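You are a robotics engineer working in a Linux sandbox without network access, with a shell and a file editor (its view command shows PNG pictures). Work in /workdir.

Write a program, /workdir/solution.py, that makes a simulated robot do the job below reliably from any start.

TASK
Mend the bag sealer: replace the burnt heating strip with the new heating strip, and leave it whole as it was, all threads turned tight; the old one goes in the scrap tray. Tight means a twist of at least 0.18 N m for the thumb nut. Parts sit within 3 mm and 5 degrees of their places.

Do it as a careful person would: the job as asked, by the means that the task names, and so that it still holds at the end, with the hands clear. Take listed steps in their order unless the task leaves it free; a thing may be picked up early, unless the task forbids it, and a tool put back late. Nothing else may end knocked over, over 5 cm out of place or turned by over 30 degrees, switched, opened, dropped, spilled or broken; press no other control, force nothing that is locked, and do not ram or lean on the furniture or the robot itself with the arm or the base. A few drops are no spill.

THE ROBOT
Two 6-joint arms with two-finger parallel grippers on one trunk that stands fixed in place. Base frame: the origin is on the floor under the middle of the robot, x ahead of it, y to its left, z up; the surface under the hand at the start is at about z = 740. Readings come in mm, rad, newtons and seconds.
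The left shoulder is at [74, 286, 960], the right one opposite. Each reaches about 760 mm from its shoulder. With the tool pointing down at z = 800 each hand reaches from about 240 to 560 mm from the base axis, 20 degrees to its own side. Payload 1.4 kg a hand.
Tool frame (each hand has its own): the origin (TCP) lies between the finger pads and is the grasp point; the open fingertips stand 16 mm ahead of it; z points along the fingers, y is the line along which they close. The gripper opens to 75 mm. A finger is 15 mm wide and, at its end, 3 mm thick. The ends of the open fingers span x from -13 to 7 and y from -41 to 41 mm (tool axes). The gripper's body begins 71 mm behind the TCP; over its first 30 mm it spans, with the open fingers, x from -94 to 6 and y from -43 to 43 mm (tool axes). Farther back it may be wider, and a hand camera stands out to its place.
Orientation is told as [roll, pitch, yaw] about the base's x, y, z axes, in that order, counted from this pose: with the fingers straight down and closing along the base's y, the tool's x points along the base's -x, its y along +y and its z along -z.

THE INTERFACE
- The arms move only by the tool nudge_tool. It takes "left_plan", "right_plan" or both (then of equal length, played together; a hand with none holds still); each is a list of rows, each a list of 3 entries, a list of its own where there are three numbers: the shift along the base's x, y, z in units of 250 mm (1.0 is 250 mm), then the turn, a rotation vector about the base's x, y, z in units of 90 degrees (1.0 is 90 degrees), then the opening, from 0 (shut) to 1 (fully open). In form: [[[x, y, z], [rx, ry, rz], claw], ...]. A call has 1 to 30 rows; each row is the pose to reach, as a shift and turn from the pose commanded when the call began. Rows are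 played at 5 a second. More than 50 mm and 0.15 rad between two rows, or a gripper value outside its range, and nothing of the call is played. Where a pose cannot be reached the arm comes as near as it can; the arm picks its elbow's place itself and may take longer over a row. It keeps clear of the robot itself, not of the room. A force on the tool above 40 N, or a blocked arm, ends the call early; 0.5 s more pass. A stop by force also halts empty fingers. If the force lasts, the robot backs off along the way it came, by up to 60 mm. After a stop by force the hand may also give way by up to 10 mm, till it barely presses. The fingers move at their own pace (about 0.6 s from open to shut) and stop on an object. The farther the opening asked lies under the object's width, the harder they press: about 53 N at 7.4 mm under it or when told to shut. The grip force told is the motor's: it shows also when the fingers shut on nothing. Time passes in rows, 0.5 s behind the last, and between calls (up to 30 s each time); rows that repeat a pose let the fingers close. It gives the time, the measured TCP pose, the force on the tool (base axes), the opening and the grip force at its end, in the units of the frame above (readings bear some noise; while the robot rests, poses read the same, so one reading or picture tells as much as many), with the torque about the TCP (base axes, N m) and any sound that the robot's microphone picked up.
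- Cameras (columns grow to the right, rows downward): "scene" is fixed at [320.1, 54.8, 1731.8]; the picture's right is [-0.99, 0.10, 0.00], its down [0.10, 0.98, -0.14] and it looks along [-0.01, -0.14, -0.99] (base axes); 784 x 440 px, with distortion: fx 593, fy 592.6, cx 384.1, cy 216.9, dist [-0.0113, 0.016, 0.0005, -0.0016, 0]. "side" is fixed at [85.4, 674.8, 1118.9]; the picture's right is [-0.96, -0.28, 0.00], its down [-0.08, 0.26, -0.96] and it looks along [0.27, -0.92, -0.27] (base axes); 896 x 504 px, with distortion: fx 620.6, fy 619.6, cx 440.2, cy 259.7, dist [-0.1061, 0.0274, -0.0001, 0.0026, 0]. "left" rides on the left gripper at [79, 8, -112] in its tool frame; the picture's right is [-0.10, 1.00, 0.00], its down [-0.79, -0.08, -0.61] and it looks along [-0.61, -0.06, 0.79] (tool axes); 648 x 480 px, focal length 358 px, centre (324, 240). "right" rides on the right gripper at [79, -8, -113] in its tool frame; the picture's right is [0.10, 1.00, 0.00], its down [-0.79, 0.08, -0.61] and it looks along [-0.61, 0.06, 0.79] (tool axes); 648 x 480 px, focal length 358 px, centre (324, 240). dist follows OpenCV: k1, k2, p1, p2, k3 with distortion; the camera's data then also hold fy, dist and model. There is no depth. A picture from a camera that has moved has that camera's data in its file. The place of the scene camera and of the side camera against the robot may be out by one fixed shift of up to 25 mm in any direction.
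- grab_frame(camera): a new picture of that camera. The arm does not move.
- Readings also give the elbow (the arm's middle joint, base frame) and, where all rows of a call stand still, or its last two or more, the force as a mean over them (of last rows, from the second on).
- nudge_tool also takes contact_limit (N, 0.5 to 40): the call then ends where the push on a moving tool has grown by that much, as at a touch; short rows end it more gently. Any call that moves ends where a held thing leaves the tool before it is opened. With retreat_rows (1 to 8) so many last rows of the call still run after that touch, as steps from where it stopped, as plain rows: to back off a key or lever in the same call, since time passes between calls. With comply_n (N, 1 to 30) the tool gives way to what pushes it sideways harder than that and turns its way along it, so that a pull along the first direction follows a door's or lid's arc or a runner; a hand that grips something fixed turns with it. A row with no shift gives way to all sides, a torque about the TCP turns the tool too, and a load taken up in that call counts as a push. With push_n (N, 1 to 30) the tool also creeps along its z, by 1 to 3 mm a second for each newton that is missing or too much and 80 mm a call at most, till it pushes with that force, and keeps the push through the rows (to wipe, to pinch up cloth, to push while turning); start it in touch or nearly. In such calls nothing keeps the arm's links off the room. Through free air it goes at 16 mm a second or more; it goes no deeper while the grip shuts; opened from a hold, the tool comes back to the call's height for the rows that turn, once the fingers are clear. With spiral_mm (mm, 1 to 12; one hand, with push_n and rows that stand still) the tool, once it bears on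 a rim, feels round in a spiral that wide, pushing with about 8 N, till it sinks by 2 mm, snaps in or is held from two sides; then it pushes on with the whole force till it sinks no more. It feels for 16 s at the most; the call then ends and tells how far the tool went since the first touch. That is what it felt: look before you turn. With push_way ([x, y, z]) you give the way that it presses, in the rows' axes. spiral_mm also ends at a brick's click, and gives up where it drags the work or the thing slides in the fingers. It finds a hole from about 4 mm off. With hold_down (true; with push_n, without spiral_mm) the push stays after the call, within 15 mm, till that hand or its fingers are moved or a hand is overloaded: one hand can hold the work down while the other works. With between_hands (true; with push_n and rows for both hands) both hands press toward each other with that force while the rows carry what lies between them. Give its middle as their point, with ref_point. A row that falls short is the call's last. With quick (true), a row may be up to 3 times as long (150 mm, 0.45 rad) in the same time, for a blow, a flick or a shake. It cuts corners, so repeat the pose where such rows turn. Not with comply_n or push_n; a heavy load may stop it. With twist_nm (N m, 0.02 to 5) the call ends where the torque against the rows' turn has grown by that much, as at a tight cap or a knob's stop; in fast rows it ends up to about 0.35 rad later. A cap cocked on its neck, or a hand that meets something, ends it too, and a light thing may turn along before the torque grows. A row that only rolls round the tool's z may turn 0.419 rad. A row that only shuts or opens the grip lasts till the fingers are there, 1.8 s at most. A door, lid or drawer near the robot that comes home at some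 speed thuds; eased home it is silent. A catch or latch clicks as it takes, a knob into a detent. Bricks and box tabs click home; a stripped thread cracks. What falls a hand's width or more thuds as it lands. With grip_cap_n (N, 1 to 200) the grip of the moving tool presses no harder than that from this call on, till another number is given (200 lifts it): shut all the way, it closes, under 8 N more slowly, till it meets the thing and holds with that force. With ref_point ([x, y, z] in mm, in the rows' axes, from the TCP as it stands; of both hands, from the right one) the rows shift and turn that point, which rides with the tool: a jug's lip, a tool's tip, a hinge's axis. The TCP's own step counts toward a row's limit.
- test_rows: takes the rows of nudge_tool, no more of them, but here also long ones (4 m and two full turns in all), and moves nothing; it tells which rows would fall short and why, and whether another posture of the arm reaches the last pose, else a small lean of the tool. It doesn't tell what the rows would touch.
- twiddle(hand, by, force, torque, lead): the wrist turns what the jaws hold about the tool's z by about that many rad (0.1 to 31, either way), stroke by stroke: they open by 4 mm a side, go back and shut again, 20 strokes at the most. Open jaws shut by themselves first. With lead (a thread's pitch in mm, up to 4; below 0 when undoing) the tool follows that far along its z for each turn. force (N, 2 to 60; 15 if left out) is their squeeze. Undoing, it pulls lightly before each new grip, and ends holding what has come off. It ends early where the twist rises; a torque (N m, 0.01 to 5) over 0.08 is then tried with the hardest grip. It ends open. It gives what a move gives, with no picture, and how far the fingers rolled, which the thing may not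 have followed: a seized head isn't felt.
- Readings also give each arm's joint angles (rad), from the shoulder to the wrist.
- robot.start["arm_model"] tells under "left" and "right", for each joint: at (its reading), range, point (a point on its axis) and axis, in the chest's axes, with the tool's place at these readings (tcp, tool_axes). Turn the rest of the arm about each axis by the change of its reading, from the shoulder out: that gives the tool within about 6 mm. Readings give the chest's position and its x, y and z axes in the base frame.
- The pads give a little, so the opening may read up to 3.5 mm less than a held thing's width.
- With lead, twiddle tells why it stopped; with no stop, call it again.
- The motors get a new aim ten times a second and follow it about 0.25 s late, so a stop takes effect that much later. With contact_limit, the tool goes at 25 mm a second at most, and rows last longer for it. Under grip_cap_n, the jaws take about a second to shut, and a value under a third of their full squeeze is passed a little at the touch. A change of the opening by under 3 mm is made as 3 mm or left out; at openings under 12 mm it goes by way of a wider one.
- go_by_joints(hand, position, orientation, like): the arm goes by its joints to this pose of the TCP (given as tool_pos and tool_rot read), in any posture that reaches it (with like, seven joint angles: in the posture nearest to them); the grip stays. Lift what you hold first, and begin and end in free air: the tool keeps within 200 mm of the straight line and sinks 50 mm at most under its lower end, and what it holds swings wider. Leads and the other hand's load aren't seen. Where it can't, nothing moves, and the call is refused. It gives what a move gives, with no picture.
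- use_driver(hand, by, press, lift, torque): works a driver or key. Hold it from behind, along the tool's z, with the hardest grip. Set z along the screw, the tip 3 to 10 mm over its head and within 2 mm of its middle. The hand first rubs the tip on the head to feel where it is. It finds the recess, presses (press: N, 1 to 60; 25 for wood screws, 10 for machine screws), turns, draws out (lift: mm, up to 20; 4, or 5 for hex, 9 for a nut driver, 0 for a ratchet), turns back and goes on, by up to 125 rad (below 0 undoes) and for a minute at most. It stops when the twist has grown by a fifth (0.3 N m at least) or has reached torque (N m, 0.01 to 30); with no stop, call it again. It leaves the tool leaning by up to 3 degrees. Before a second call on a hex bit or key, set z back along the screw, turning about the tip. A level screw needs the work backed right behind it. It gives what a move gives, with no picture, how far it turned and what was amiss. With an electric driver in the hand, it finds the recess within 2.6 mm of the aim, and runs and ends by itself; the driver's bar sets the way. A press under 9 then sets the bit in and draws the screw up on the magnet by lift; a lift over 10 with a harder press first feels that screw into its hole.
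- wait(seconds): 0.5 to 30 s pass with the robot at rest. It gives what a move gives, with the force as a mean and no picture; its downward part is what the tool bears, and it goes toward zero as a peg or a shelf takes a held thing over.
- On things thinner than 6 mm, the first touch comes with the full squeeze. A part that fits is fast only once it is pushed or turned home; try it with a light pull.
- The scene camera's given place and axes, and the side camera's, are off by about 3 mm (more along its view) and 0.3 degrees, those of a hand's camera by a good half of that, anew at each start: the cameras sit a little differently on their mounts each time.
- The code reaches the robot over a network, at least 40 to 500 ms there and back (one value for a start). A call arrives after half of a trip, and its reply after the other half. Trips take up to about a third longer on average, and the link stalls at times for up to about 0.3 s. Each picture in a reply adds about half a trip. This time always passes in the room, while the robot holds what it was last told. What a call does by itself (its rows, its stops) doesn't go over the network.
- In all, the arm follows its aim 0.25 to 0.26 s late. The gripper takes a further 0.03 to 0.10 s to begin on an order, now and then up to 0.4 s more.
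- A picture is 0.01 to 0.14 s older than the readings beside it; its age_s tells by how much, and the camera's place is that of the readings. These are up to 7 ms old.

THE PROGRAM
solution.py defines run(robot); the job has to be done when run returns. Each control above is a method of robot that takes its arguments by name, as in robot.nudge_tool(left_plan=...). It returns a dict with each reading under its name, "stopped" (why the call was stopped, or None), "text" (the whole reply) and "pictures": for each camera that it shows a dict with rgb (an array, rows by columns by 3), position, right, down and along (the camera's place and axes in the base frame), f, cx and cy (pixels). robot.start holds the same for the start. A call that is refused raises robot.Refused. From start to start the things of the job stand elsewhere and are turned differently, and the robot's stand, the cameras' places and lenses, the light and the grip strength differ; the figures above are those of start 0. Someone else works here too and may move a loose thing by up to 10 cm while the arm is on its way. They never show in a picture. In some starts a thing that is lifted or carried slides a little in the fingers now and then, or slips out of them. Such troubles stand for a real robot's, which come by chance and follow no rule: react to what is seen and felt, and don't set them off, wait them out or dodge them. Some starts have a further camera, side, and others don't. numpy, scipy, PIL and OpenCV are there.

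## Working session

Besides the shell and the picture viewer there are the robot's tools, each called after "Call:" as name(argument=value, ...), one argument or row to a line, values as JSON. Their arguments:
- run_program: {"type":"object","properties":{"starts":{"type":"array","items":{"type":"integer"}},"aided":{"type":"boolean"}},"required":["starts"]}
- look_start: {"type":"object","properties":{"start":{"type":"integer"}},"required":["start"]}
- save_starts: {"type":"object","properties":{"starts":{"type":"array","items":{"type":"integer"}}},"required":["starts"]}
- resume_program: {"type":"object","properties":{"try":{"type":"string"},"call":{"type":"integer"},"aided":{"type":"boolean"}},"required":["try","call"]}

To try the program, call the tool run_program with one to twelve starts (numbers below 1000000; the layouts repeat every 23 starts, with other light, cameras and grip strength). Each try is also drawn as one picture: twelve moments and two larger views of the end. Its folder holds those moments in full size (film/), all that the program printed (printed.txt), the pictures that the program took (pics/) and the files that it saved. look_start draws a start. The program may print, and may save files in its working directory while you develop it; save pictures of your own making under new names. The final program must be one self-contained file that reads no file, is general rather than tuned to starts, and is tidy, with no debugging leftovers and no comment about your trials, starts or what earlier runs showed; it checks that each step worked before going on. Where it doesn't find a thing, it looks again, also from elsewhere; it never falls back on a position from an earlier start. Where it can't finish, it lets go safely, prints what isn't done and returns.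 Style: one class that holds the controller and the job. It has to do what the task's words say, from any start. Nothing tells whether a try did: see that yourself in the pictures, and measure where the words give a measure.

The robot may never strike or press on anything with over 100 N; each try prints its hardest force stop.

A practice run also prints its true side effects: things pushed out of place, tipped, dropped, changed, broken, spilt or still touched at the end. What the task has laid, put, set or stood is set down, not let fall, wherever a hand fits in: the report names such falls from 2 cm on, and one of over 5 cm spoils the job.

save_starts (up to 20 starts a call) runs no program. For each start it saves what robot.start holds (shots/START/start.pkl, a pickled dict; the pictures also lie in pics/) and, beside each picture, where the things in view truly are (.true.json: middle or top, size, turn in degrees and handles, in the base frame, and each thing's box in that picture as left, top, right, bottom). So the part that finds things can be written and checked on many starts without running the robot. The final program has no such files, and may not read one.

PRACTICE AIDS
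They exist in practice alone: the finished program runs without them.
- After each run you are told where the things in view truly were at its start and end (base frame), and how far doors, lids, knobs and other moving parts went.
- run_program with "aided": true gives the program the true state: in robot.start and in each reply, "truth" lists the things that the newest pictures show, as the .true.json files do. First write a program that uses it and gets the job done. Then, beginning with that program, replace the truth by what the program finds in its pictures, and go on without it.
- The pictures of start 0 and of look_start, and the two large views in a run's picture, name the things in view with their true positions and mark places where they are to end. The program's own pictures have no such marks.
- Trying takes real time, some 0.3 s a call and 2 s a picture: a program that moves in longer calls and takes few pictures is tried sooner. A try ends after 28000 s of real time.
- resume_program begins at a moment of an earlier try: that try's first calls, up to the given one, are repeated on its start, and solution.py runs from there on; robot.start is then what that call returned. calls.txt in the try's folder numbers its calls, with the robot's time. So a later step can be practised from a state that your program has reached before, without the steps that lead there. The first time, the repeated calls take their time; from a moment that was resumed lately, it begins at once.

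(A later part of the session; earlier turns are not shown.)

Call:
run_program(
  starts=[80,81,82,83,84,85,86,87,88,89,90,101],
)

```text
start 80: the program ran to its end; ended at 788 s after 339 calls; force stops 0; side effects: none; picture: runs/050_start80/film.png
truly, at the start (base frame, mm): bag sealer middle [445.0, -112.0, 803.0], turned -69.0 degrees; new heating strip middle [243.0, -209.0, 748.0], turned -86.0 degrees; strip cover middle [438.0, -85.0, 823.0], turned -69.0 degrees; thumb nut middle [399.0, 16.0, 836.0], turned -69.0 degrees; thumb nut middle [478.0, -185.0, 836.0], turned -69.0 degrees; scrap tray top [337.0, 185.0, 744.0], turned 168.0 degrees; sealer arm middle [549.0, -366.0, 958.0], turned to 140.0 degrees (shut 0.0, open 140.0); spares tray middle [238.0, -210.0, 748.0], turned -86.0 degrees; scrap tray middle [337.0, 185.0, 748.0], turned 168.0 degrees; bag sealer leaflet middle [674.0, -106.0, 873.0], turned -87.0 degrees
truly, at the end (base frame, mm): bag sealer middle [445.0, -112.0, 803.0], turned -69.0 degrees; new heating strip middle [438.0, -84.0, 821.0], turned -68.0 degrees; strip cover middle [439.0, -84.0, 823.0], turned -69.0 degrees; thumb nut middle [399.0, 16.0, 836.0], turned -98.0 degrees; thumb nut middle [478.0, -185.0, 836.0], turned -123.0 degrees; burnt heating strip middle [350.0, 162.0, 748.0], turned -11.0 degrees; scrap tray top [337.0, 185.0, 744.0], turned 168.0 degrees; spares tray middle [238.0, -210.0, 748.0], turned -86.0 degrees; sealer arm middle [549.0, -366.0, 958.0], turned to 140.0 degrees (shut 0.0, open 140.0); scrap tray middle [337.0, 185.0, 748.0], turned 168.0 degrees
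truly, parts that move: sealer arm turns from 0 (shut) to 140 (open) degrees: 140 at the start, 140 to 140 on the way, 140 at the end
The sealer is mended.
cpu 27

start 81: the program ran to its end; ended at 943 s after 376 calls; force stops 0; side effects: none; picture: runs/050_start81/film.png
truly, at the start (base frame, mm): bag sealer middle [423.0, -94.0, 803.0], turned -104.0 degrees; new heating strip middle [257.0, -114.0, 748.0], turned -92.0 degrees; strip cover middle [434.0, -68.0, 823.0], turned -104.0 degrees; thumb nut middle [460.0, 37.0, 836.0], turned -104.0 degrees; thumb nut middle [408.0, -173.0, 836.0], turned -104.0 degrees; scrap tray top [339.0, 177.0, 744.0], turned 179.0 degrees; sealer arm middle [362.0, -362.0, 958.0], turned to 140.0 degrees (shut 0.0, open 140.0); spares tray middle [246.0, -123.0, 748.0], turned -83.0 degrees; scrap tray middle [339.0, 177.0, 748.0], turned 179.0 degrees; bag sealer leaflet middle [678.0, -103.0, 873.0], turned -77.0 degrees
truly, at the end (base frame, mm): bag sealer middle [423.0, -94.0, 803.0], turned -103.0 degrees; new heating strip middle [433.0, -67.0, 821.0], turned -103.0 degrees; strip cover middle [434.0, -67.0, 823.0], turned -103.0 degrees; thumb nut middle [458.0, 37.0, 836.0], turned -163.0 degrees; thumb nut middle [408.0, -173.0, 836.0], turned -107.0 degrees; burnt heating strip middle [356.0, 161.0, 748.0], turned 179.0 degrees; scrap tray top [339.0, 177.0, 744.0], turned 179.0 degrees; sealer arm middle [363.0, -362.0, 958.0], turned to 140.0 degrees (shut 0.0, open 140.0); spares tray middle [246.0, -123.0, 748.0], turned -83.0 degrees; scrap tray middle [339.0, 177.0, 748.0], turned 179.0 degrees
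truly, parts that move: sealer arm turns from 0 (shut) to 140 (open) degrees: 140 at the start, 140 to 140 on the way, 140 at the end
The sealer is mended.
cpu 86

start 82: the program ran to its end; ended at 771 s after 337 calls; force stops 0; side effects: none; picture: runs/050_start82/film.png
truly, at the start (base frame, mm): bag sealer middle [473.0, -109.0, 803.0], turned -80.0 degrees; new heating strip middle [254.0, -210.0, 748.0], turned -85.0 degrees; strip cover middle [472.0, -81.0, 823.0], turned -80.0 degrees; thumb nut middle [454.0, 26.0, 836.0], turned -80.0 degrees; thumb nut middle [490.0, -187.0, 836.0], turned -80.0 degrees; burnt heating strip middle [472.0, -81.0, 821.0], turned -80.0 degrees; scrap tray top [385.0, 193.0, 744.0], turned -175.0 degrees; spares tray middle [249.0, -211.0, 748.0], turned -85.0 degrees; scrap tray middle [385.0, 193.0, 748.0], turned -175.0 degrees; sealer arm middle [523.0, -379.0, 958.0], turned to 140.0 degrees (shut 0.0, open 140.0); bag sealer leaflet middle [676.0, -152.0, 873.0], turned -87.0 degrees
truly, at the end (base frame, mm): bag sealer middle [472.0, -109.0, 803.0], turned -80.0 degrees; new heating strip middle [471.0, -80.0, 821.0], turned -80.0 degrees; strip cover middle [472.0, -81.0, 823.0], turned -80.0 degrees; thumb nut middle [452.0, 26.0, 836.0], turned -172.0 degrees; thumb nut middle [490.0, -187.0, 836.0], turned -116.0 degrees; burnt heating strip middle [385.0, 191.0, 748.0], turned 4.0 degrees; scrap tray top [385.0, 193.0, 744.0], turned -175.0 degrees; spares tray middle [249.0, -211.0, 748.0], turned -85.0 degrees; sealer arm middle [523.0, -378.0, 958.0], turned to 140.0 degrees (shut 0.0, open 140.0); scrap tray middle [385.0, 193.0, 748.0], turned -175.0 degrees
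truly, parts that move: sealer arm turns from 0 (shut) to 140 (open) degrees: 140 at the start, 140 to 140 on the way, 140 at the end
The sealer is mended.
cpu 25

start 83: the program ran to its end; ended at 1000 s after 431 calls; force stops 0; side effects: none; picture: runs/050_start83/film.png
truly, at the start (base frame, mm): bag sealer middle [502.0, -123.0, 803.0], turned -110.0 degrees; new heating strip middle [325.0, -65.0, 748.0], turned -87.0 degrees; strip cover middle [516.0, -98.0, 823.0], turned -110.0 degrees; thumb nut middle [553.0, 3.0, 836.0], turned -110.0 degrees; thumb nut middle [478.0, -199.0, 836.0], turned -110.0 degrees; scrap tray top [406.0, 271.0, 744.0], turned 169.0 degrees; sealer arm middle [411.0, -382.0, 958.0], turned to 140.0 degrees (shut 0.0, open 140.0); spares tray middle [320.0, -65.0, 748.0], turned -87.0 degrees; scrap tray middle [406.0, 271.0, 748.0], turned 169.0 degrees
truly, at the end (base frame, mm): bag sealer middle [501.0, -123.0, 803.0], turned -110.0 degrees; new heating strip middle [515.0, -98.0, 821.0], turned -110.0 degrees; strip cover middle [515.0, -99.0, 823.0], turned 70.0 degrees; thumb nut middle [551.0, 4.0, 836.0], turned -79.0 degrees; thumb nut middle [478.0, -199.0, 836.0], turned -94.0 degrees; burnt heating strip middle [406.0, 271.0, 748.0], turned -12.0 degrees; scrap tray top [406.0, 271.0, 744.0], turned 169.0 degrees; sealer arm middle [411.0, -382.0, 958.0], turned to 140.0 degrees (shut 0.0, open 140.0); scrap tray middle [406.0, 271.0, 748.0], turned 169.0 degrees; spares tray middle [320.0, -65.0, 748.0], turned -87.0 degrees
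truly, parts that move: sealer arm turns from 0 (shut) to 140 (open) degrees: 140 at the start, 140 to 140 on the way, 140 at the end
Setback: the strip cover slipped out of the fingers.
The sealer is mended.
cpu 42

start 84: the program ran to its end; ended at 1256 s after 547 calls; force stops 0; side effects: none; picture: runs/050_start84/film.png
truly, at the start (base frame, mm): bag sealer middle [415.0, -167.0, 803.0], turned -99.0 degrees; new heating strip middle [257.0, -172.0, 748.0], turned -89.0 degrees; strip cover middle [423.0, -139.0, 823.0], turned -99.0 degrees; thumb nut middle [440.0, -33.0, 836.0], turned -99.0 degrees; thumb nut middle [406.0, -246.0, 836.0], turned -99.0 degrees; scrap tray top [341.0, 165.0, 744.0], turned -161.0 degrees; sealer arm middle [376.0, -438.0, 958.0], turned to 140.0 degrees (shut 0.0, open 140.0); spares tray middle [252.0, -173.0, 748.0], turned -89.0 degrees; scrap tray middle [341.0, 165.0, 748.0], turned -161.0 degrees; bag sealer leaflet middle [676.0, -119.0, 873.0], turned -87.0 degrees
truly, at the end (base frame, mm): bag sealer middle [415.0, -166.0, 803.0], turned -99.0 degrees; new heating strip middle [423.0, -139.0, 821.0], turned -99.0 degrees; strip cover middle [424.0, -140.0, 823.0], turned -99.0 degrees; thumb nut middle [439.0, -33.0, 836.0], turned -128.0 degrees; thumb nut middle [406.0, -246.0, 836.0], turned -151.0 degrees; burnt heating strip middle [335.0, 161.0, 748.0], turned -158.0 degrees; scrap tray top [341.0, 165.0, 744.0], turned -161.0 degrees; sealer arm middle [376.0, -438.0, 958.0], turned to 140.0 degrees (shut 0.0, open 140.0); spares tray middle [252.0, -172.0, 748.0], turned -89.0 degrees; scrap tray middle [341.0, 165.0, 748.0], turned -161.0 degrees
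truly, parts that move: sealer arm turns from 0 (shut) to 140 (open) degrees: 140 at the start, 140 to 140 on the way, 140 at the end
Setback: the fingers don't get around the strip cover.
Setback: the strip cover doesn't go onto its stud.
The sealer is mended.
cpu 46

start 85: the program ran to its end; ended at 910 s after 394 calls; force stops 0; side effects: none; picture: runs/050_start85/film.png
truly, at the start (base frame, mm): bag sealer middle [443.0, -125.0, 803.0], turned -69.0 degrees; new heating strip middle [261.0, -131.0, 748.0], turned -85.0 degrees; strip cover middle [437.0, -98.0, 823.0], turned -69.0 degrees; thumb nut middle [399.0, 3.0, 836.0], turned -69.0 degrees; thumb nut middle [475.0, -199.0, 836.0], turned -69.0 degrees; scrap tray top [338.0, 145.0, 744.0], turned -172.0 degrees; spares tray middle [256.0, -131.0, 748.0], turned -85.0 degrees; scrap tray middle [338.0, 145.0, 748.0], turned -172.0 degrees; sealer arm middle [545.0, -380.0, 958.0], turned to 140.0 degrees (shut 0.0, open 140.0); bag sealer leaflet middle [679.0, -92.0, 873.0], turned -95.0 degrees
truly, at the end (base frame, mm): bag sealer middle [443.0, -125.0, 803.0], turned -69.0 degrees; new heating strip middle [437.0, -97.0, 821.0], turned -69.0 degrees; strip cover middle [438.0, -97.0, 823.0], turned -69.0 degrees; thumb nut middle [398.0, 3.0, 836.0], turned -129.0 degrees; thumb nut middle [475.0, -199.0, 836.0], turned -129.0 degrees; burnt heating strip middle [342.0, 135.0, 748.0], turned -173.0 degrees; scrap tray top [338.0, 145.0, 744.0], turned -172.0 degrees; spares tray middle [256.0, -131.0, 748.0], turned -85.0 degrees; sealer arm middle [545.0, -380.0, 958.0], turned to 140.0 degrees (shut 0.0, open 140.0); scrap tray middle [338.0, 145.0,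 748.0], turned -172.0 degrees
truly, parts that move: sealer arm turns from 0 (shut) to 140 (open) degrees: 140 at the start, 140 to 140 on the way, 140 at the end
The sealer is mended.
cpu 31

start 86: the program ran to its end; ended at 896 s after 427 calls; force stops 0; side effects: none; picture: runs/050_start86/film.png
truly, at the start (base frame, mm): bag sealer middle [445.0, -23.0, 803.0], turned -84.0 degrees; new heating strip middle [267.0, -30.0, 748.0], turned 94.0 degrees; strip cover middle [445.0, 6.0, 823.0], turned -84.0 degrees; thumb nut middle [433.0, 113.0, 836.0], turned -84.0 degrees; thumb nut middle [457.0, -102.0, 836.0], turned -84.0 degrees; burnt heating strip middle [445.0, 6.0, 821.0], turned -84.0 degrees; scrap tray top [460.0, 255.0, 744.0], turned 172.0 degrees; sealer arm middle [479.0, -295.0, 958.0], turned to 140.0 degrees (shut 0.0, open 140.0); spares tray middle [298.0, 2.0, 748.0], turned -90.0 degrees; scrap tray middle [460.0, 255.0, 748.0], turned 172.0 degrees
truly, at the end (base frame, mm): bag sealer middle [445.0, -23.0, 803.0], turned -84.0 degrees; new heating strip middle [446.0, 7.0, 821.0], turned 96.0 degrees; strip cover middle [446.0, 7.0, 823.0], turned -84.0 degrees; thumb nut middle [433.0, 113.0, 836.0], turned -68.0 degrees; thumb nut middle [457.0, -102.0, 836.0], turned -130.0 degrees; burnt heating strip middle [466.0, 250.0, 748.0], turned -8.0 degrees; scrap tray top [460.0, 255.0, 744.0], turned 172.0 degrees; sealer arm middle [479.0, -295.0, 958.0], turned to 140.0 degrees (shut 0.0, open 140.0); scrap tray middle [460.0, 255.0, 748.0], turned 172.0 degrees; spares tray middle [298.0, 2.0, 748.0], turned -90.0 degrees
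truly, parts that move: sealer arm turns from 0 (shut) to 140 (open) degrees: 140 at the start, 140 to 140 on the way, 140 at the end
Setback: the front nut isn't where it was.
The sealer is mended.
cpu 35

start 87: the program ran to its end; ended at 924 s after 420 calls; force stops 0; side effects: none; picture: runs/050_start87/film.png
truly, at the start (base frame, mm): bag sealer middle [451.0, -224.0, 803.0], turned -82.0 degrees; new heating strip middle [240.0, -113.0, 748.0], turned -82.0 degrees; strip cover middle [451.0, -196.0, 823.0], turned -82.0 degrees; thumb nut middle [436.0, -89.0, 836.0], turned -82.0 degrees; thumb nut middle [467.0, -303.0, 836.0], turned -82.0 degrees; burnt heating strip middle [451.0, -196.0, 821.0], turned -82.0 degrees; scrap tray top [336.0, 150.0, 744.0], turned -177.0 degrees; spares tray middle [235.0, -114.0, 748.0], turned -82.0 degrees; scrap tray middle [336.0, 150.0, 748.0], turned -177.0 degrees; sealer arm middle [494.0, -495.0, 958.0], turned to 140.0 degrees (shut 0.0, open 140.0); bag sealer leaflet middle [677.0, -110.0, 873.0], turned -96.0 degrees
truly, at the end (base frame, mm): bag sealer middle [452.0, -223.0, 803.0], turned -82.0 degrees; new heating strip middle [452.0, -194.0, 821.0], turned -82.0 degrees; strip cover middle [453.0, -194.0, 823.0], turned 98.0 degrees; thumb nut middle [437.0, -88.0, 836.0], turned 168.0 degrees; thumb nut middle [467.0, -302.0, 836.0], turned -135.0 degrees; burnt heating strip middle [333.0, 150.0, 748.0], turned -176.0 degrees; scrap tray top [336.0, 150.0, 744.0], turned -177.0 degrees; sealer arm middle [494.0, -494.0, 958.0], turned to 140.0 degrees (shut 0.0, open 140.0); spares tray middle [235.0, -114.0, 748.0], turned -82.0 degrees; scrap tray middle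 [336.0, 150.0, 748.0], turned -177.0 degrees
truly, parts that move: sealer arm turns from 0 (shut) to 140 (open) degrees: 140 at the start, 140 to 140 on the way, 140 at the end
Setback: the strip cover slipped out of the fingers.
Setback: the strip cover slipped out of the fingers.
The sealer is mended.
cpu 52

start 88: the program ran to its end; ended at 786 s after 359 calls; force stops 0; side effects: none; picture: runs/050_start88/film.png
truly, at the start (base frame, mm): bag sealer middle [460.0, -228.0, 803.0], turned -100.0 degrees; new heating strip middle [221.0, -240.0, 748.0], turned -91.0 degrees; strip cover middle [469.0, -201.0, 823.0], turned -100.0 degrees; thumb nut middle [487.0, -95.0, 836.0], turned -100.0 degrees; thumb nut middle [451.0, -308.0, 836.0], turned -100.0 degrees; scrap tray top [361.0, 126.0, 744.0], turned -174.0 degrees; sealer arm middle [418.0, -499.0, 958.0], turned to 140.0 degrees (shut 0.0, open 140.0); spares tray middle [246.0, -206.0, 748.0], turned -101.0 degrees; scrap tray middle [361.0, 126.0, 748.0], turned -174.0 degrees
truly, at the end (base frame, mm): bag sealer middle [460.0, -228.0, 803.0], turned -100.0 degrees; new heating strip middle [469.0, -200.0, 821.0], turned -100.0 degrees; strip cover middle [469.0, -200.0, 823.0], turned -100.0 degrees; thumb nut middle [487.0, -94.0, 836.0], turned -163.0 degrees; thumb nut middle [451.0, -307.0, 836.0], turned -156.0 degrees; burnt heating strip middle [360.0, 126.0, 748.0], turned -173.0 degrees; scrap tray top [361.0, 126.0, 744.0], turned -174.0 degrees; sealer arm middle [419.0, -499.0, 958.0], turned to 140.0 degrees (shut 0.0, open 140.0); spares tray middle [246.0, -206.0, 748.0], turned -101.0 degrees; scrap tray middle [361.0, 126.0, 748.0], turned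 -174.0 degrees
truly, parts that move: sealer arm turns from 0 (shut) to 140 (open) degrees: 140 at the start, 140 to 140 on the way, 140 at the end
The sealer is mended.
cpu 24

start 89: the program ran to its end; ended at 853 s after 359 calls; force stops 0; side effects: none; picture: runs/050_start89/film.png
truly, at the start (base frame, mm): bag sealer middle [531.0, -188.0, 803.0], turned -92.0 degrees; new heating strip middle [345.0, -244.0, 748.0], turned 82.0 degrees; strip cover middle [536.0, -160.0, 823.0], turned -92.0 degrees; thumb nut middle [540.0, -52.0, 836.0], turned -92.0 degrees; thumb nut middle [532.0, -268.0, 836.0], turned -92.0 degrees; scrap tray top [433.0, 180.0, 744.0], turned 162.0 degrees; spares tray middle [350.0, -227.0, 748.0], turned -102.0 degrees; sealer arm middle [525.0, -462.0, 958.0], turned to 140.0 degrees (shut 0.0, open 140.0); scrap tray middle [433.0, 180.0, 748.0], turned 162.0 degrees
truly, at the end (base frame, mm): bag sealer middle [531.0, -188.0, 803.0], turned -92.0 degrees; new heating strip middle [536.0, -160.0, 821.0], turned 88.0 degrees; strip cover middle [537.0, -160.0, 823.0], turned -92.0 degrees; thumb nut middle [539.0, -52.0, 836.0], turned -27.0 degrees; thumb nut middle [532.0, -268.0, 836.0], turned -132.0 degrees; burnt heating strip middle [433.0, 187.0, 748.0], turned 163.0 degrees; scrap tray top [433.0, 180.0, 744.0], turned 162.0 degrees; spares tray middle [350.0, -227.0, 748.0], turned -102.0 degrees; sealer arm middle [525.0, -462.0, 958.0], turned to 140.0 degrees (shut 0.0, open 140.0); scrap tray middle [433.0, 180.0, 748.0], turned 162.0 degrees
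truly, parts that move: sealer arm turns from 0 (shut) to 140 (open) degrees: 140 at the start, 140 to 140 on the way, 140 at the end
The sealer is mended.
cpu 29

start 90: the program ran to its end; ended at 933 s after 403 calls; force stops 0; side effects: none; picture: runs/050_start90/film.png
truly, at the start (base frame, mm): bag sealer middle [487.0, -99.0, 803.0], turned -82.0 degrees; new heating strip middle [270.0, -209.0, 748.0], turned -94.0 degrees; strip cover middle [487.0, -71.0, 823.0], turned -82.0 degrees; thumb nut middle [472.0, 36.0, 836.0], turned -82.0 degrees; thumb nut middle [502.0, -177.0, 836.0], turned -82.0 degrees; scrap tray top [347.0, 146.0, 744.0], turned 180.0 degrees; sealer arm middle [529.0, -370.0, 958.0], turned to 140.0 degrees (shut 0.0, open 140.0); spares tray middle [249.0, -181.0, 748.0], turned -80.0 degrees; scrap tray middle [347.0, 146.0, 748.0], turned 180.0 degrees; bag sealer leaflet middle [672.0, -124.0, 873.0], turned -89.0 degrees
truly, at the end (base frame, mm): bag sealer middle [487.0, -99.0, 803.0], turned -82.0 degrees; new heating strip middle [488.0, -70.0, 821.0], turned -82.0 degrees; strip cover middle [488.0, -70.0, 823.0], turned -82.0 degrees; thumb nut middle [473.0, 37.0, 836.0], turned -141.0 degrees; thumb nut middle [502.0, -177.0, 836.0], turned 13.0 degrees; burnt heating strip middle [350.0, 140.0, 748.0], turned -179.0 degrees; scrap tray top [347.0, 146.0, 744.0], turned 180.0 degrees; sealer arm middle [529.0, -370.0, 958.0], turned to 140.0 degrees (shut 0.0, open 140.0); spares tray middle [249.0, -181.0, 748.0], turned -80.0 degrees; scrap tray middle [347.0, 146.0, 748.0], turned 180.0 degrees
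truly, parts that move: sealer arm turns from 0 (shut) to 140 (open) degrees: 140 at the start, 140 to 140 on the way, 140 at the end
Setback: the new strip isn't where it was.
The sealer is mended.
cpu 34

start 101: the program ran to its end; ended at 919 s after 404 calls; force stops 0; side effects: none; picture: runs/050_start101/film.png
truly, at the start (base frame, mm): bag sealer middle [434.0, -133.0, 803.0], turned -99.0 degrees; new heating strip middle [178.0, -143.0, 744.0], turned 90.0 degrees; strip cover middle [443.0, -106.0, 823.0], turned -99.0 degrees; thumb nut middle [460.0, 0.0, 836.0], turned -99.0 degrees; thumb nut middle [425.0, -213.0, 836.0], turned -99.0 degrees; scrap tray top [326.0, 144.0, 744.0], turned -178.0 degrees; sealer arm middle [394.0, -405.0, 958.0], turned to 140.0 degrees (shut 0.0, open 140.0); spares tray middle [271.0, -161.0, 748.0], turned -92.0 degrees; scrap tray middle [326.0, 144.0, 748.0], turned -178.0 degrees; bag sealer leaflet middle [676.0, -97.0, 873.0], turned -81.0 degrees
truly, at the end (base frame, mm): bag sealer middle [434.0, -133.0, 803.0], turned -99.0 degrees; new heating strip middle [444.0, -105.0, 821.0], turned 81.0 degrees; strip cover middle [444.0, -106.0, 823.0], turned -99.0 degrees; thumb nut middle [460.0, 0.0, 836.0], turned -156.0 degrees; thumb nut middle [425.0, -213.0, 836.0], turned -139.0 degrees; burnt heating strip middle [337.0, 143.0, 748.0], turned -178.0 degrees; scrap tray top [326.0, 144.0, 744.0], turned -178.0 degrees; sealer arm middle [394.0, -404.0, 958.0], turned to 140.0 degrees (shut 0.0, open 140.0); spares tray middle [271.0, -161.0, 748.0], turned -92.0 degrees; scrap tray middle [326.0, 144.0, 748.0], turned -178.0 degrees
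truly, parts that move: sealer arm turns from 0 (shut) to 140 (open) degrees: 140 at the start, 140 to 140 on the way, 140 at the end
The sealer is mended.
cpu 29
```

```bash
cd /workdir && cat sb.sh; ./sb.sh 050_start84 "get around" 22 40 | cut -c1-220
```

```text
#!/bin/bash
# sb.sh run pattern before after : log lines round the first setback that matches
n=$(grep -n "SETBACK.*$2" runs/$1/log.txt | head -${5:-1} | tail -1 | cut -d: -f1)
sed -n "$((n>$3?n-$3:1)),$((n+$4))p" runs/$1/log.txt | grep -vE "${X:-NOTHING}" | sed -E 's/ +/ /g; s/sd \[.*//; s/\.0([],])/\1/g; s/nudge //; s/.contact_limit.: 15/cl/; s/ \[.stops so far: [0-9]+.\]//' | cut -c1-${W:-175}
 480.7 #192 locate 42 sealer_model span 8 share 0.91 vis 0.25 chg [-0.51 0.23 -0.29 0.08 0.13 0.01] 
 480.7 #192 seated [ 1.73 -0.45 -0.12] [ 1.73 -0.22 -0.51]
 483.1 #193 r n2 d[0.5 0.9 3.4] r[ 0. -0. -0.1] -> [410.3, -200.2, 836.4] F[-0.8, 0.2, 1.3] M[0, 0, -0.01] w12.9 54N 
 484.8 #194 r n3 d[ 0.1 0. -0. ] r[ 0. -0. 0.] -> [410.4, -200.2, 836.4] F[-0.4, 0.4, -0.7] M[0.01, -0.01, -0.01] w24.8 0N 
 486.6 #195 r n4 d[-0.3 0.1 28.3] r[0. 0.1 0.1] -> [409.7, -199.5, 860.8] F[1.8, -0.5, -0.3] M[0.02, 0.04, -0.02] w24.8 0N 
 486.6 #195 > check_seat new
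 490.0 #196 r n12 d[-157.7 -130.4 127.1] r[ 3.4 1. -79.2] -> [254.6, -329.7, 990.4] F[1.1, 0, 0.2] M[-0.01, 0, -0.01] w24.8 0N 
 494.0 #197 l n15 d[ 209.4 -407.3 -89.3] r[ -1.9 -15. -63.9] -> [434.6, -18.9, 906.1] F[-1.2, 0.7, 0.4] M[-0.01, -0.02, 0.02] w75.0 0N 
 494.0 #198 locate 43 sealer_model span 8 share 0.86 vis 0.67 chg [ 0.35 1.95 3.07 0.98 -0.66 0.27] 
 494.0 #198 locate 44 new_strip_model span 2 share 0.85 vis 0.9 chg [ 0.37 -1. -0.05 -0.1 0.46 -0.02] 
 494.0 #198 locate 45 new_strip_model span 2 share 0.54 vis 0.87 chg [-0.05 -1.13 -0.48 0.1 0.84 2.8 ] 
 494.0 #198 seated [ 0.41 -0.99 -0.05] [ 0.4 -1.08 -1.78]
 494.0 #198 CHECKPOINT install 198
 494.0 #198 > install cover
 494.0 #198 > fetch cover
 494.0 #198 > approach cover
 499.1 #199 l n16 d[-214.6 416.7 89.1] r[ 1.6 15.4 65.3] -> [221, 398, 993.2] F[-0.1, -0.5, -0.7] M[0.01, -0.01, 0] w75.0 0N 
 503.6 #200 r n17 d[ 65.3 374.8 -201.9] r[3.3 2.7 4. ] -> [318.9, 44.9, 792.4] F[0.9, -0.3, 0.5] M[-0.01, -0.01, -0.01] w43.9 0N 
 503.6 #201 locate 46 cover_model span 8 share 0.91 vis 0.74 chg [-0.28 1.25 0.81 0.11 0.07 0.49] 
 505.9 #202 r n3 d[ 0.5 1.8 -15.1] r[-0.2 -0. 1.1] -> [319.6, 45.6, 776.1] F[-0.3, -0.6, 0.8] M[-0.01, 0, -0.01] w43.9 0N 
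 507.8 #203 r n5 d[ -0. 0.6 -15.4] r[ 0. -0.1 -0. ] {cl} -> [320.5, 46.6, 772.5] F[-1.7, -2.3, 5.8] M[-0.11, -0.5, -0.1] w44.0 1N 
 509.3 #204 r n3 d[ 0. 0. -8.] r[-0. -0. -0.] {cl} -> [320.9, 46, 771.3] F[-2.3, -2, 9] M[-0.21, -0.69, -0.21] w44.0 0N 
 509.3 #204 !! SETBACK approach the fingers don't get around the strip cover
 509.3 #204 > regroup
 509.3 #204 > regroup
 511.1 #205 r n3 d[ 0. 0.1 -0. ] r[ 0. -0. 0.] -> [321.6, 50.4, 771] F[-1.9, -0.2, 7.7] M[-0.33, -0.65, -0.09] w54.1 0N 
 513.3 #206 r n6 d[ 1.9 3.5 45.6] r[ 0. -1.2 0. ] -> [320, 49.3, 792.3] F[0.4, 0.4, -0.8] M[-0.02, -0.01, 0] w54.1 0N 
 513.3 #206 > find_things
 517.9 #207 r n18 d[ -68. -379.5 195.5] r[-2.4 -1.3 -5. ] -> [252.9, -329.6, 991.2] F[1, -0.1, 1] M[-0.02, 0.03, -0.01] w54.1 0N 
 517.9 #210 locate 47 sealer_model span 10 share 0.8 vis 0.62 chg [-2.24 1.68 2.68 0.03 -0.03 1.36] 
 517.9 #210 locate 48 cover_model span 6 share 0.93 vis 1.0 chg [ 3.1 0.69 -0.09 0. 0.02 0.6 ] 
 517.9 #210 locate 49 cover_model span 6 share 0.38 vis 1.0 chg [ 0. -0.13 -0.02 0. -0. 0.63] 
 517.9 #210 locate 50 cover_model span 6 share 0.35 vis 1.0 chg [ 0.03 1.12 -0.02 0. -0. -1.44] 
 517.9 #210 locate 51 nut_model span 6 share 0.86 vis 1.0 chg [ 0.89 -0.1 -0.01 -0. -0. 0. ] 
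 517.9 #210 locate 52 nut_model span 6 share 0.83 vis 0.53 chg [ 0.76 -0.55 -0. -0. -0. 0. ] 
 517.9 #210 locate 53 old_strip_model span 6 share 0.9 vis 1.0 chg [-0.04 -0.61 0.06 0.01 -0.01 0.13] 
 517.9 #210 locate 54 old_strip_model span 6 share 0.45 vis 1.0 chg [ 7.97 -0.35 0.06 0.01 -0. 0.12] 
 517.9 #210 locate 55 old_strip_model span 6 share 0.44 vis 1.0 chg [ 0.28 0.66 0.02 0.01 -0. -1.9 ] 
 517.9 #210 locate 56 nut_model span 6 share 0.9 vis 1.0 chg [ 2.32 -0.11 -0.01 -0. -0. 0. ] 
 517.9 #210 shift [-0.32 -0.01 13.01] mount [-0.56 -0.55 1.92] [ 2.1 0.7 -0.7] {'spares': '[ 252. -184. 744.] [ 0. 0. 90.]', 'scrap': '[336. 152. 744.] [ 0. 0. 20.]', 'cover':
 517.9 #210 CHECKPOINT regroup 210
 517.9 #210 CHECKPOINT regroup 210
 517.9 #210 > install cover
 517.9 #210 > fetch cover
 517.9 #210 > approach cover
 525.5 #211 r n3 d[ 0.1 0. -0. ] r[-0. -0. 0.] -> [252.4, -329.9, 991.4] F[0.2, 0.2, -0.6] M[0.02, 0.02, 0.01] w38.1 0N 
 529.9 #212 r n17 d[ 67.1 373.7 -202.9] r[2.6 2.2 6.6] -> [320.3, 45, 790.6] F[0, -1.2, 0.9] M[0, 0, -0.03] w38.1 0N 
 529.9 #213 locate 57 cover_model span 8 share 0.91 vis 0.74 chg [-0.76 3.49 0.99 0.12 0.01 -2.08] 
 532.2 #214 r n3 d[ -1.3 1.5 -13.2] r[-0.3 0.5 -1.7] -> [318.9, 45.6, 775.9] F[-1.4, -0.6, -0.2] M[-0.01, 0.03, 0] w38.1 0N 
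 534.2 #215 r n5 d[ 0.1 0.6 -15.2] r[ 0.1 -0.1 -0.4] {cl} -> [321.1, 48.6, 763.6] F[1.2, -0.1, 0.7] M[-0.06, -0.01, 0.06] w37.9 0N 
 535.6 #216 r n2 d[ 0. 0. -2.] r[-0. -0. -0.] {cl} -> [321.3, 49, 762.4] F[-0.1, 0.3, 0.3] M[-0.01, -0.01, 0.01] w38.1 0N 
 537.3 #217 r n3 d[ 0. 0.1 -0. ] r[ 0. -0. 0.] -> [321.1, 48.6, 762] F[-0.2, 0.4, 2.8] M[-0.03, -0.06, -0.02] w23.5 55N 
 537.3 #217 > lift
 540.1 #218 r n9 d[ 1.8 1.8 30.5] r[ 0.5 -0.1 0.2] -> [318.4, 45, 782.3] F[0.3, -0.4, -0.5] M[0.01, 0.05, -0.04] w23.5 55N 
 540.1 #218 CHECKPOINT lift 218
 545.1 #219 r n19 d[ 97.9 -237.9 94. ] r[-2.6 -5.9 76.6] -> [418, -189, 883.6] F[0.6, -0.9, -0.2] M[-0.03, 0.02, 0.02] w23.5 55N 
 545.1 #220 locate 58 cover_model span 6 share 0.87 vis 0.28 chg [-0.24 0.11 0.85 0.4 1.08 -0.41] 
 545.1 #220 locate 59 cover_model span 30 share 0.86 vis 0.29 chg [-0.85 0.17 1.2 0.68 2.31 -0.31] 
 545.1 #220 held [-63.7 -0.4 8. ] [ 179.9 -1.3 -179.6]
 545.1 #220 locate 60 sealer_model span 8 share 0.67 vis 0.2 chg [ 2.48 5.45 -0.11 -0.04 -0.11 -2.23] 
 545.1 #220 > onto_stud
 548.6 #221 r n8 d[ -5.7 -1. -17.2] r[ 5.4 -1.9 -1.6] -> [411.9, -191.3, 862.4] F[0.5, 0.8, -1] M[-0.04, 0.03, 0.01] w23.5 55N 
 550.0 #222 r n2 d[ 0.2 0.7 -1.8] r[ 0.5 -0.7 -0.2] -> [411, -190.5, 860.4] F[0.3, 0.3, -0.3] M[-0.05, 0.02, -0.01] w23.5 55N 
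```

```bash
cd /workdir && grep -n "SETBACK\|STRAY\|EXAMINED\|spot \|CHECKPOINT" runs/050_start8[1347]/log.txt | cut -c1-200 | sed 's/runs.050_//'
```

```text
start81/log.txt:24:  32.6 #23 CHECKPOINT survey 23
start81/log.txt:29:  32.6 #23    spot left [330. -20. 751.] [  0.   0. -88.] cpu 25.54
start81/log.txt:31:  32.6 #23    spot left [255.  85. 754.] [  0.    0.  -72.8] cpu 0.22
start81/log.txt:83: 202.6 #70 CHECKPOINT put 70
start81/log.txt:84: 202.6 #70 CHECKPOINT unscrew 70
start81/log.txt:89: 202.6 #70    spot left [330. -20. 751.] [  0.    0.  -88.1] cpu 16.41
start81/log.txt:91: 202.6 #70    spot right [ 510. -185.  754.] [  0.    0.  -60.7] cpu 0.17
start81/log.txt:146: 370.8 #120 CHECKPOINT put 120
start81/log.txt:147: 370.8 #120 CHECKPOINT unscrew 120
start81/log.txt:150: 370.8 #120    spot left [330. -20. 751.] [  0.   0. -88.] cpu 17.0
start81/log.txt:161: 408.3 #128 CHECKPOINT lift 128
start81/log.txt:174: 421.6 #137 CHECKPOINT put 137
start81/log.txt:185: 438.0 #144 CHECKPOINT lift 144
start81/log.txt:197: 452.1 #153 CHECKPOINT put 153
start81/log.txt:209: 465.4 #160 CHECKPOINT lift 160
start81/log.txt:283: 525.2 #197 CHECKPOINT install 197
start81/log.txt:295: 541.5 #204 CHECKPOINT lift 204
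start81/log.txt:390: 609.7 #250 CHECKPOINT install 250
start81/log.txt:404: 621.8 #257 CHECKPOINT lift 257
start81/log.txt:422: 637.6 #266 CHECKPOINT start_nut 266
start81/log.txt:488: 768.1 #309 CHECKPOINT screw_on 309
start81/log.txt:505: 788.5 #319 CHECKPOINT lift 319
start81/log.txt:523: 805.0 #328 CHECKPOINT start_nut 328
start81/log.txt:591: 936.8 #372 CHECKPOINT screw_on 372
start83/log.txt:24:  32.8 #23 CHECKPOINT survey 23
start83/log.txt:29:  32.8 #23    spot right [435.  25. 749.] [ 0.   0.  84.2] cpu 0.6
start83/log.txt:31:  32.8 #23    spot right [ 240. -275.  751.] [ 0.   0.  99.2] cpu 0.77
start83/log.txt:33:  32.8 #23    spot left [510.  85. 754.] [  0.    0.  -25.5] cpu 0.14
start83/log.txt:106: 216.7 #91 CHECKPOINT put 91
start83/log.txt:107: 216.7 #91 CHECKPOINT unscrew 91
start83/log.txt:112: 216.7 #91    spot right [435.  40. 749.] [ 0.   0.  84.3] cpu 0.58
start83/log.txt:114: 216.7 #91    spot right [ 240. -275.  751.] [ 0.   0.  99.3] cpu 0.73
start83/log.txt:116: 216.7 #91    spot right [ 345. -275.  754.] [ 0.  0. 80.] cpu 0.23
start83/log.txt:171: 370.6 #141 CHECKPOINT put 141
start83/log.txt:172: 370.6 #141 CHECKPOINT unscrew 141
start83/log.txt:175: 370.6 #141    spot right [ 240. -275.  751.] [ 0.   0.  99.4] cpu 0.74
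start83/log.txt:187: 388.3 #150 CHECKPOINT lift 150
start83/log.txt:190: 390.7 #151 !! SETBACK put the strip cover slipped out of the fingers
start83/log.txt:214: 393.0 #155    STRAY cover (123, 12) [374.1 -95.2 767.2] [-0.   5.1 52. ] truth []
start83/log.txt:215: 393.0 #155 CHECKPOINT regroup 155
start83/log.txt:216: 393.0 #155 CHECKPOINT regroup 155
start83/log.txt:224: 404.4 #157    EXAMINED cover (123, 12) 11.0  [369.1 -93.1 766.7] [-0.  -1.7 51.8]
start83/log.txt:237: 417.8 #165 CHECKPOINT lift 165
start83/log.txt:248: 433.2 #172    spot left [225.  40. 751.] [  0.    0.  -95.5] cpu 0.46
start83/log.txt:260: 449.1 #180 CHECKPOINT put 180
start83/log.txt:261: 449.1 #180 CHECKPOINT recover 180
start83/log.txt:270: 457.7 #183    EXAMINED cover (123, 12) 11 upright [223.8  39.6 751. ] [ 0.   0.  84.6]
start83/log.txt:273: 457.7 #183    spot right [225.  40. 751.] [ 0.   0.  84.5] cpu 0.5
start83/log.txt:282: 469.1 #189 CHECKPOINT lift 189
start83/log.txt:295: 480.5 #198 CHECKPOINT put 198
start83/log.txt:296: 480.5 #198 CHECKPOINT recover 198
start83/log.txt:300: 480.5 #198    spot right [435.  40. 749.] [ 0.   0.  84.5] cpu 0.57
start83/log.txt:310: 494.3 #205 CHECKPOINT lift 205
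start83/log.txt:323: 508.2 #214 CHECKPOINT put 214
start83/log.txt:334: 524.7 #222 CHECKPOINT lift 222
start83/log.txt:346: 538.5 #231 CHECKPOINT put 231
start83/log.txt:358: 552.1 #238 CHECKPOINT lift 238
start83/log.txt:410: 592.7 #263 CHECKPOINT install 263
start83/log.txt:422: 607.5 #270 CHECKPOINT lift 270
start83/log.txt:465: 642.2 #290 CHECKPOINT install 290
start83/log.txt:479: 653.6 #297 CHECKPOINT lift 297
start83/log.txt:497: 668.6 #306 CHECKPOINT start_nut 306
start83/log.txt:589: 827.8 #366 CHECKPOINT screw_on 366
start83/log.txt:603: 843.9 #373 CHECKPOINT lift 373
start83/log.txt:621: 861.7 #382 CHECKPOINT start_nut 382
start83/log.txt:691: 994.1 #427 CHECKPOINT screw_on 427
start84/log.txt:24:  35.3 #23 CHECKPOINT survey 23
start84/log.txt:29:  35.3 #23    spot right [405.  40. 751.] [0.  0.  4.5] cpu 0.57
start84/log.txt:31:  35.3 #23    spot right [ 525. -185.  754.] [ 0.   0.  88.9] cpu 0.35
start84/log.txt:86: 198.0 #73 CHECKPOINT put 73
start84/log.txt:87: 198.0 #73 CHECKPOINT unscrew 73
start84/log.txt:92: 198.0 #73    spot right [405.  40. 751.] [0.  0.  4.2] cpu 0.47
start84/log.txt:94: 198.0 #73    spot right [ 525. -260.  754.] [ 0.   0.  54.9] cpu 0.14
start84/log.txt:157: 365.8 #131 CHECKPOINT put 131
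start84/log.txt:158: 365.8 #131 CHECKPOINT unscrew 131
start84/log.txt:161: 365.8 #131    spot right [390.  25. 751.] [0. 0. 4.] cpu 0.51
start84/log.txt:172: 381.4 #139 CHECKPOINT lift 139
start84/log.txt:185: 398.3 #148 CHECKPOINT put 148
start84/log.txt:196: 413.6 #155 CHECKPOINT lift 155
start84/log.txt:209: 430.5 #165 CHECKPOINT put 165
start84/log.txt:223: 447.3 #173 CHECKPOINT lift 173
start84/log.txt:275: 494.0 #198 CHECKPOINT install 198
start84/log.txt:285: 509.3 #204 !! SETBACK approach the fingers don't get around the strip cover
start84/log.txt:303: 517.9 #210 CHECKPOINT regroup 210
start84/log.txt:304: 517.9 #210 CHECKPOINT regroup 210
start84/log.txt:317: 540.1 #218 CHECKPOINT lift 218
start84/log.txt:542: 745.3 #334 !! SETBACK onto_stud the strip cover doesn't go onto its stud
start84/log.txt:550: 751.3 #339    spot right [ 255. -185.  755.] [ 0.   0.  94.2] cpu 0.4
start84/log.txt:562: 768.1 #347 CHECKPOINT put 347
start84/log.txt:587: 813.9 #375 CHECKPOINT regroup 375
start84/log.txt:588: 813.9 #375 CHECKPOINT regroup 375
start84/log.txt:602: 831.1 #384 CHECKPOINT lift 384
start84/log.txt:645: 870.1 #404 CHECKPOINT install 404
start84/log.txt:663: 893.8 #415 CHECKPOINT lift 415
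start84/log.txt:681: 913.0 #424 CHECKPOINT start_nut 424
start84/log.txt:749:1055.6 #468 CHECKPOINT screw_on 468
start84/log.txt:766:1072.5 #477 CHECKPOINT lift 477
start84/log.txt:784:1091.5 #486 CHECKPOINT start_nut 486
start84/log.txt:872:1250.2 #543 CHECKPOINT screw_on 543
start87/log.txt:24:  30.6 #23 CHECKPOINT survey 23
start87/log.txt:29:  30.6 #23    spot right [ 345. -215.  751.] [  0.    0.  -82.8] cpu 0.65
start87/log.txt:31:  30.6 #23    spot right [435.  -5. 754.] [  0.    0.  -11.8] cpu 0.22
start87/log.txt:87: 174.1 #74 CHECKPOINT put 74
start87/log.txt:88: 174.1 #74 CHECKPOINT unscrew 74
start87/log.txt:93: 174.1 #74    spot right [ 330. -170.  751.] [  0.    0.  -83.6] cpu 0.72
start87/log.txt:95: 174.1 #74    spot right [ 345. -350.  754.] [ 0.  0. 65.] cpu 0.2
start87/log.txt:146: 310.3 #120 CHECKPOINT put 120
start87/log.txt:147: 310.3 #120 CHECKPOINT unscrew 120
start87/log.txt:150: 310.3 #120    spot right [ 330. -170.  751.] [  0.    0.  -83.6] cpu 0.65
start87/log.txt:159: 322.1 #126 CHECKPOINT lift 126
start87/log.txt:173: 339.9 #136 CHECKPOINT put 136
start87/log.txt:184: 355.6 #143 CHECKPOINT lift 143
start87/log.txt:196: 369.9 #152 CHECKPOINT put 152
start87/log.txt:210: 384.1 #161 CHECKPOINT lift 161
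start87/log.txt:253: 417.6 #181 CHECKPOINT install 181
start87/log.txt:265: 431.8 #188 !! SETBACK lift the strip cover slipped out of the fingers
start87/log.txt:287: 438.0 #194    STRAY cover (123, 12) [ 338.6 -171.2  751. ] [-0.  -0.  98.7] truth []
start87/log.txt:288: 438.0 #194 CHECKPOINT regroup 194
start87/log.txt:289: 438.0 #194 CHECKPOINT regroup 194
start87/log.txt:297: 450.3 #196    EXAMINED cover (123, 12) 11 upright [ 329.2 -171.5  751. ] [ 0.   0.  96.8]
start87/log.txt:300: 450.3 #196    spot right [ 240. -125.  755.] [ 0.   0.  98.2] cpu 0.69
start87/log.txt:310: 469.2 #203 CHECKPOINT lift 203
start87/log.txt:313: 470.6 #204 !! SETBACK put the strip cover slipped out of the fingers
start87/log.txt:337: 476.8 #210    STRAY cover (123, 12) [ 331.7 -171.1  751. ] [-0.   0.  99.1] truth []
start87/log.txt:351: 515.6 #236 CHECKPOINT regroup 236
start87/log.txt:352: 515.6 #236 CHECKPOINT regroup 236
start87/log.txt:361: 521.2 #239    EXAMINED cover (123, 12) 11 upright [ 322.6 -171.   751. ] [ 0.   0.  96.9]
start87/log.txt:364: 521.2 #239    spot right [ 240. -125.  755.] [ 0.   0.  98.2] cpu 0.64
start87/log.txt:374: 534.1 #246 CHECKPOINT lift 246
start87/log.txt:387: 546.5 #255 CHECKPOINT put 255
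start87/log.txt:388: 546.5 #255 CHECKPOINT recover 255
start87/log.txt:399: 556.5 #261 CHECKPOINT lift 261
start87/log.txt:460: 593.5 #287 CHECKPOINT install 287
start87/log.txt:474: 609.5 #294 CHECKPOINT lift 294
start87/log.txt:492: 624.7 #303 CHECKPOINT start_nut 303
start87/log.txt:564: 753.6 #349 CHECKPOINT screw_on 349
start87/log.txt:580: 767.9 #357 CHECKPOINT lift 357
start87/log.txt:607: 791.1 #371 CHECKPOINT start_nut 371
start87/log.txt:677: 920.5 #416 CHECKPOINT screw_on 416
```

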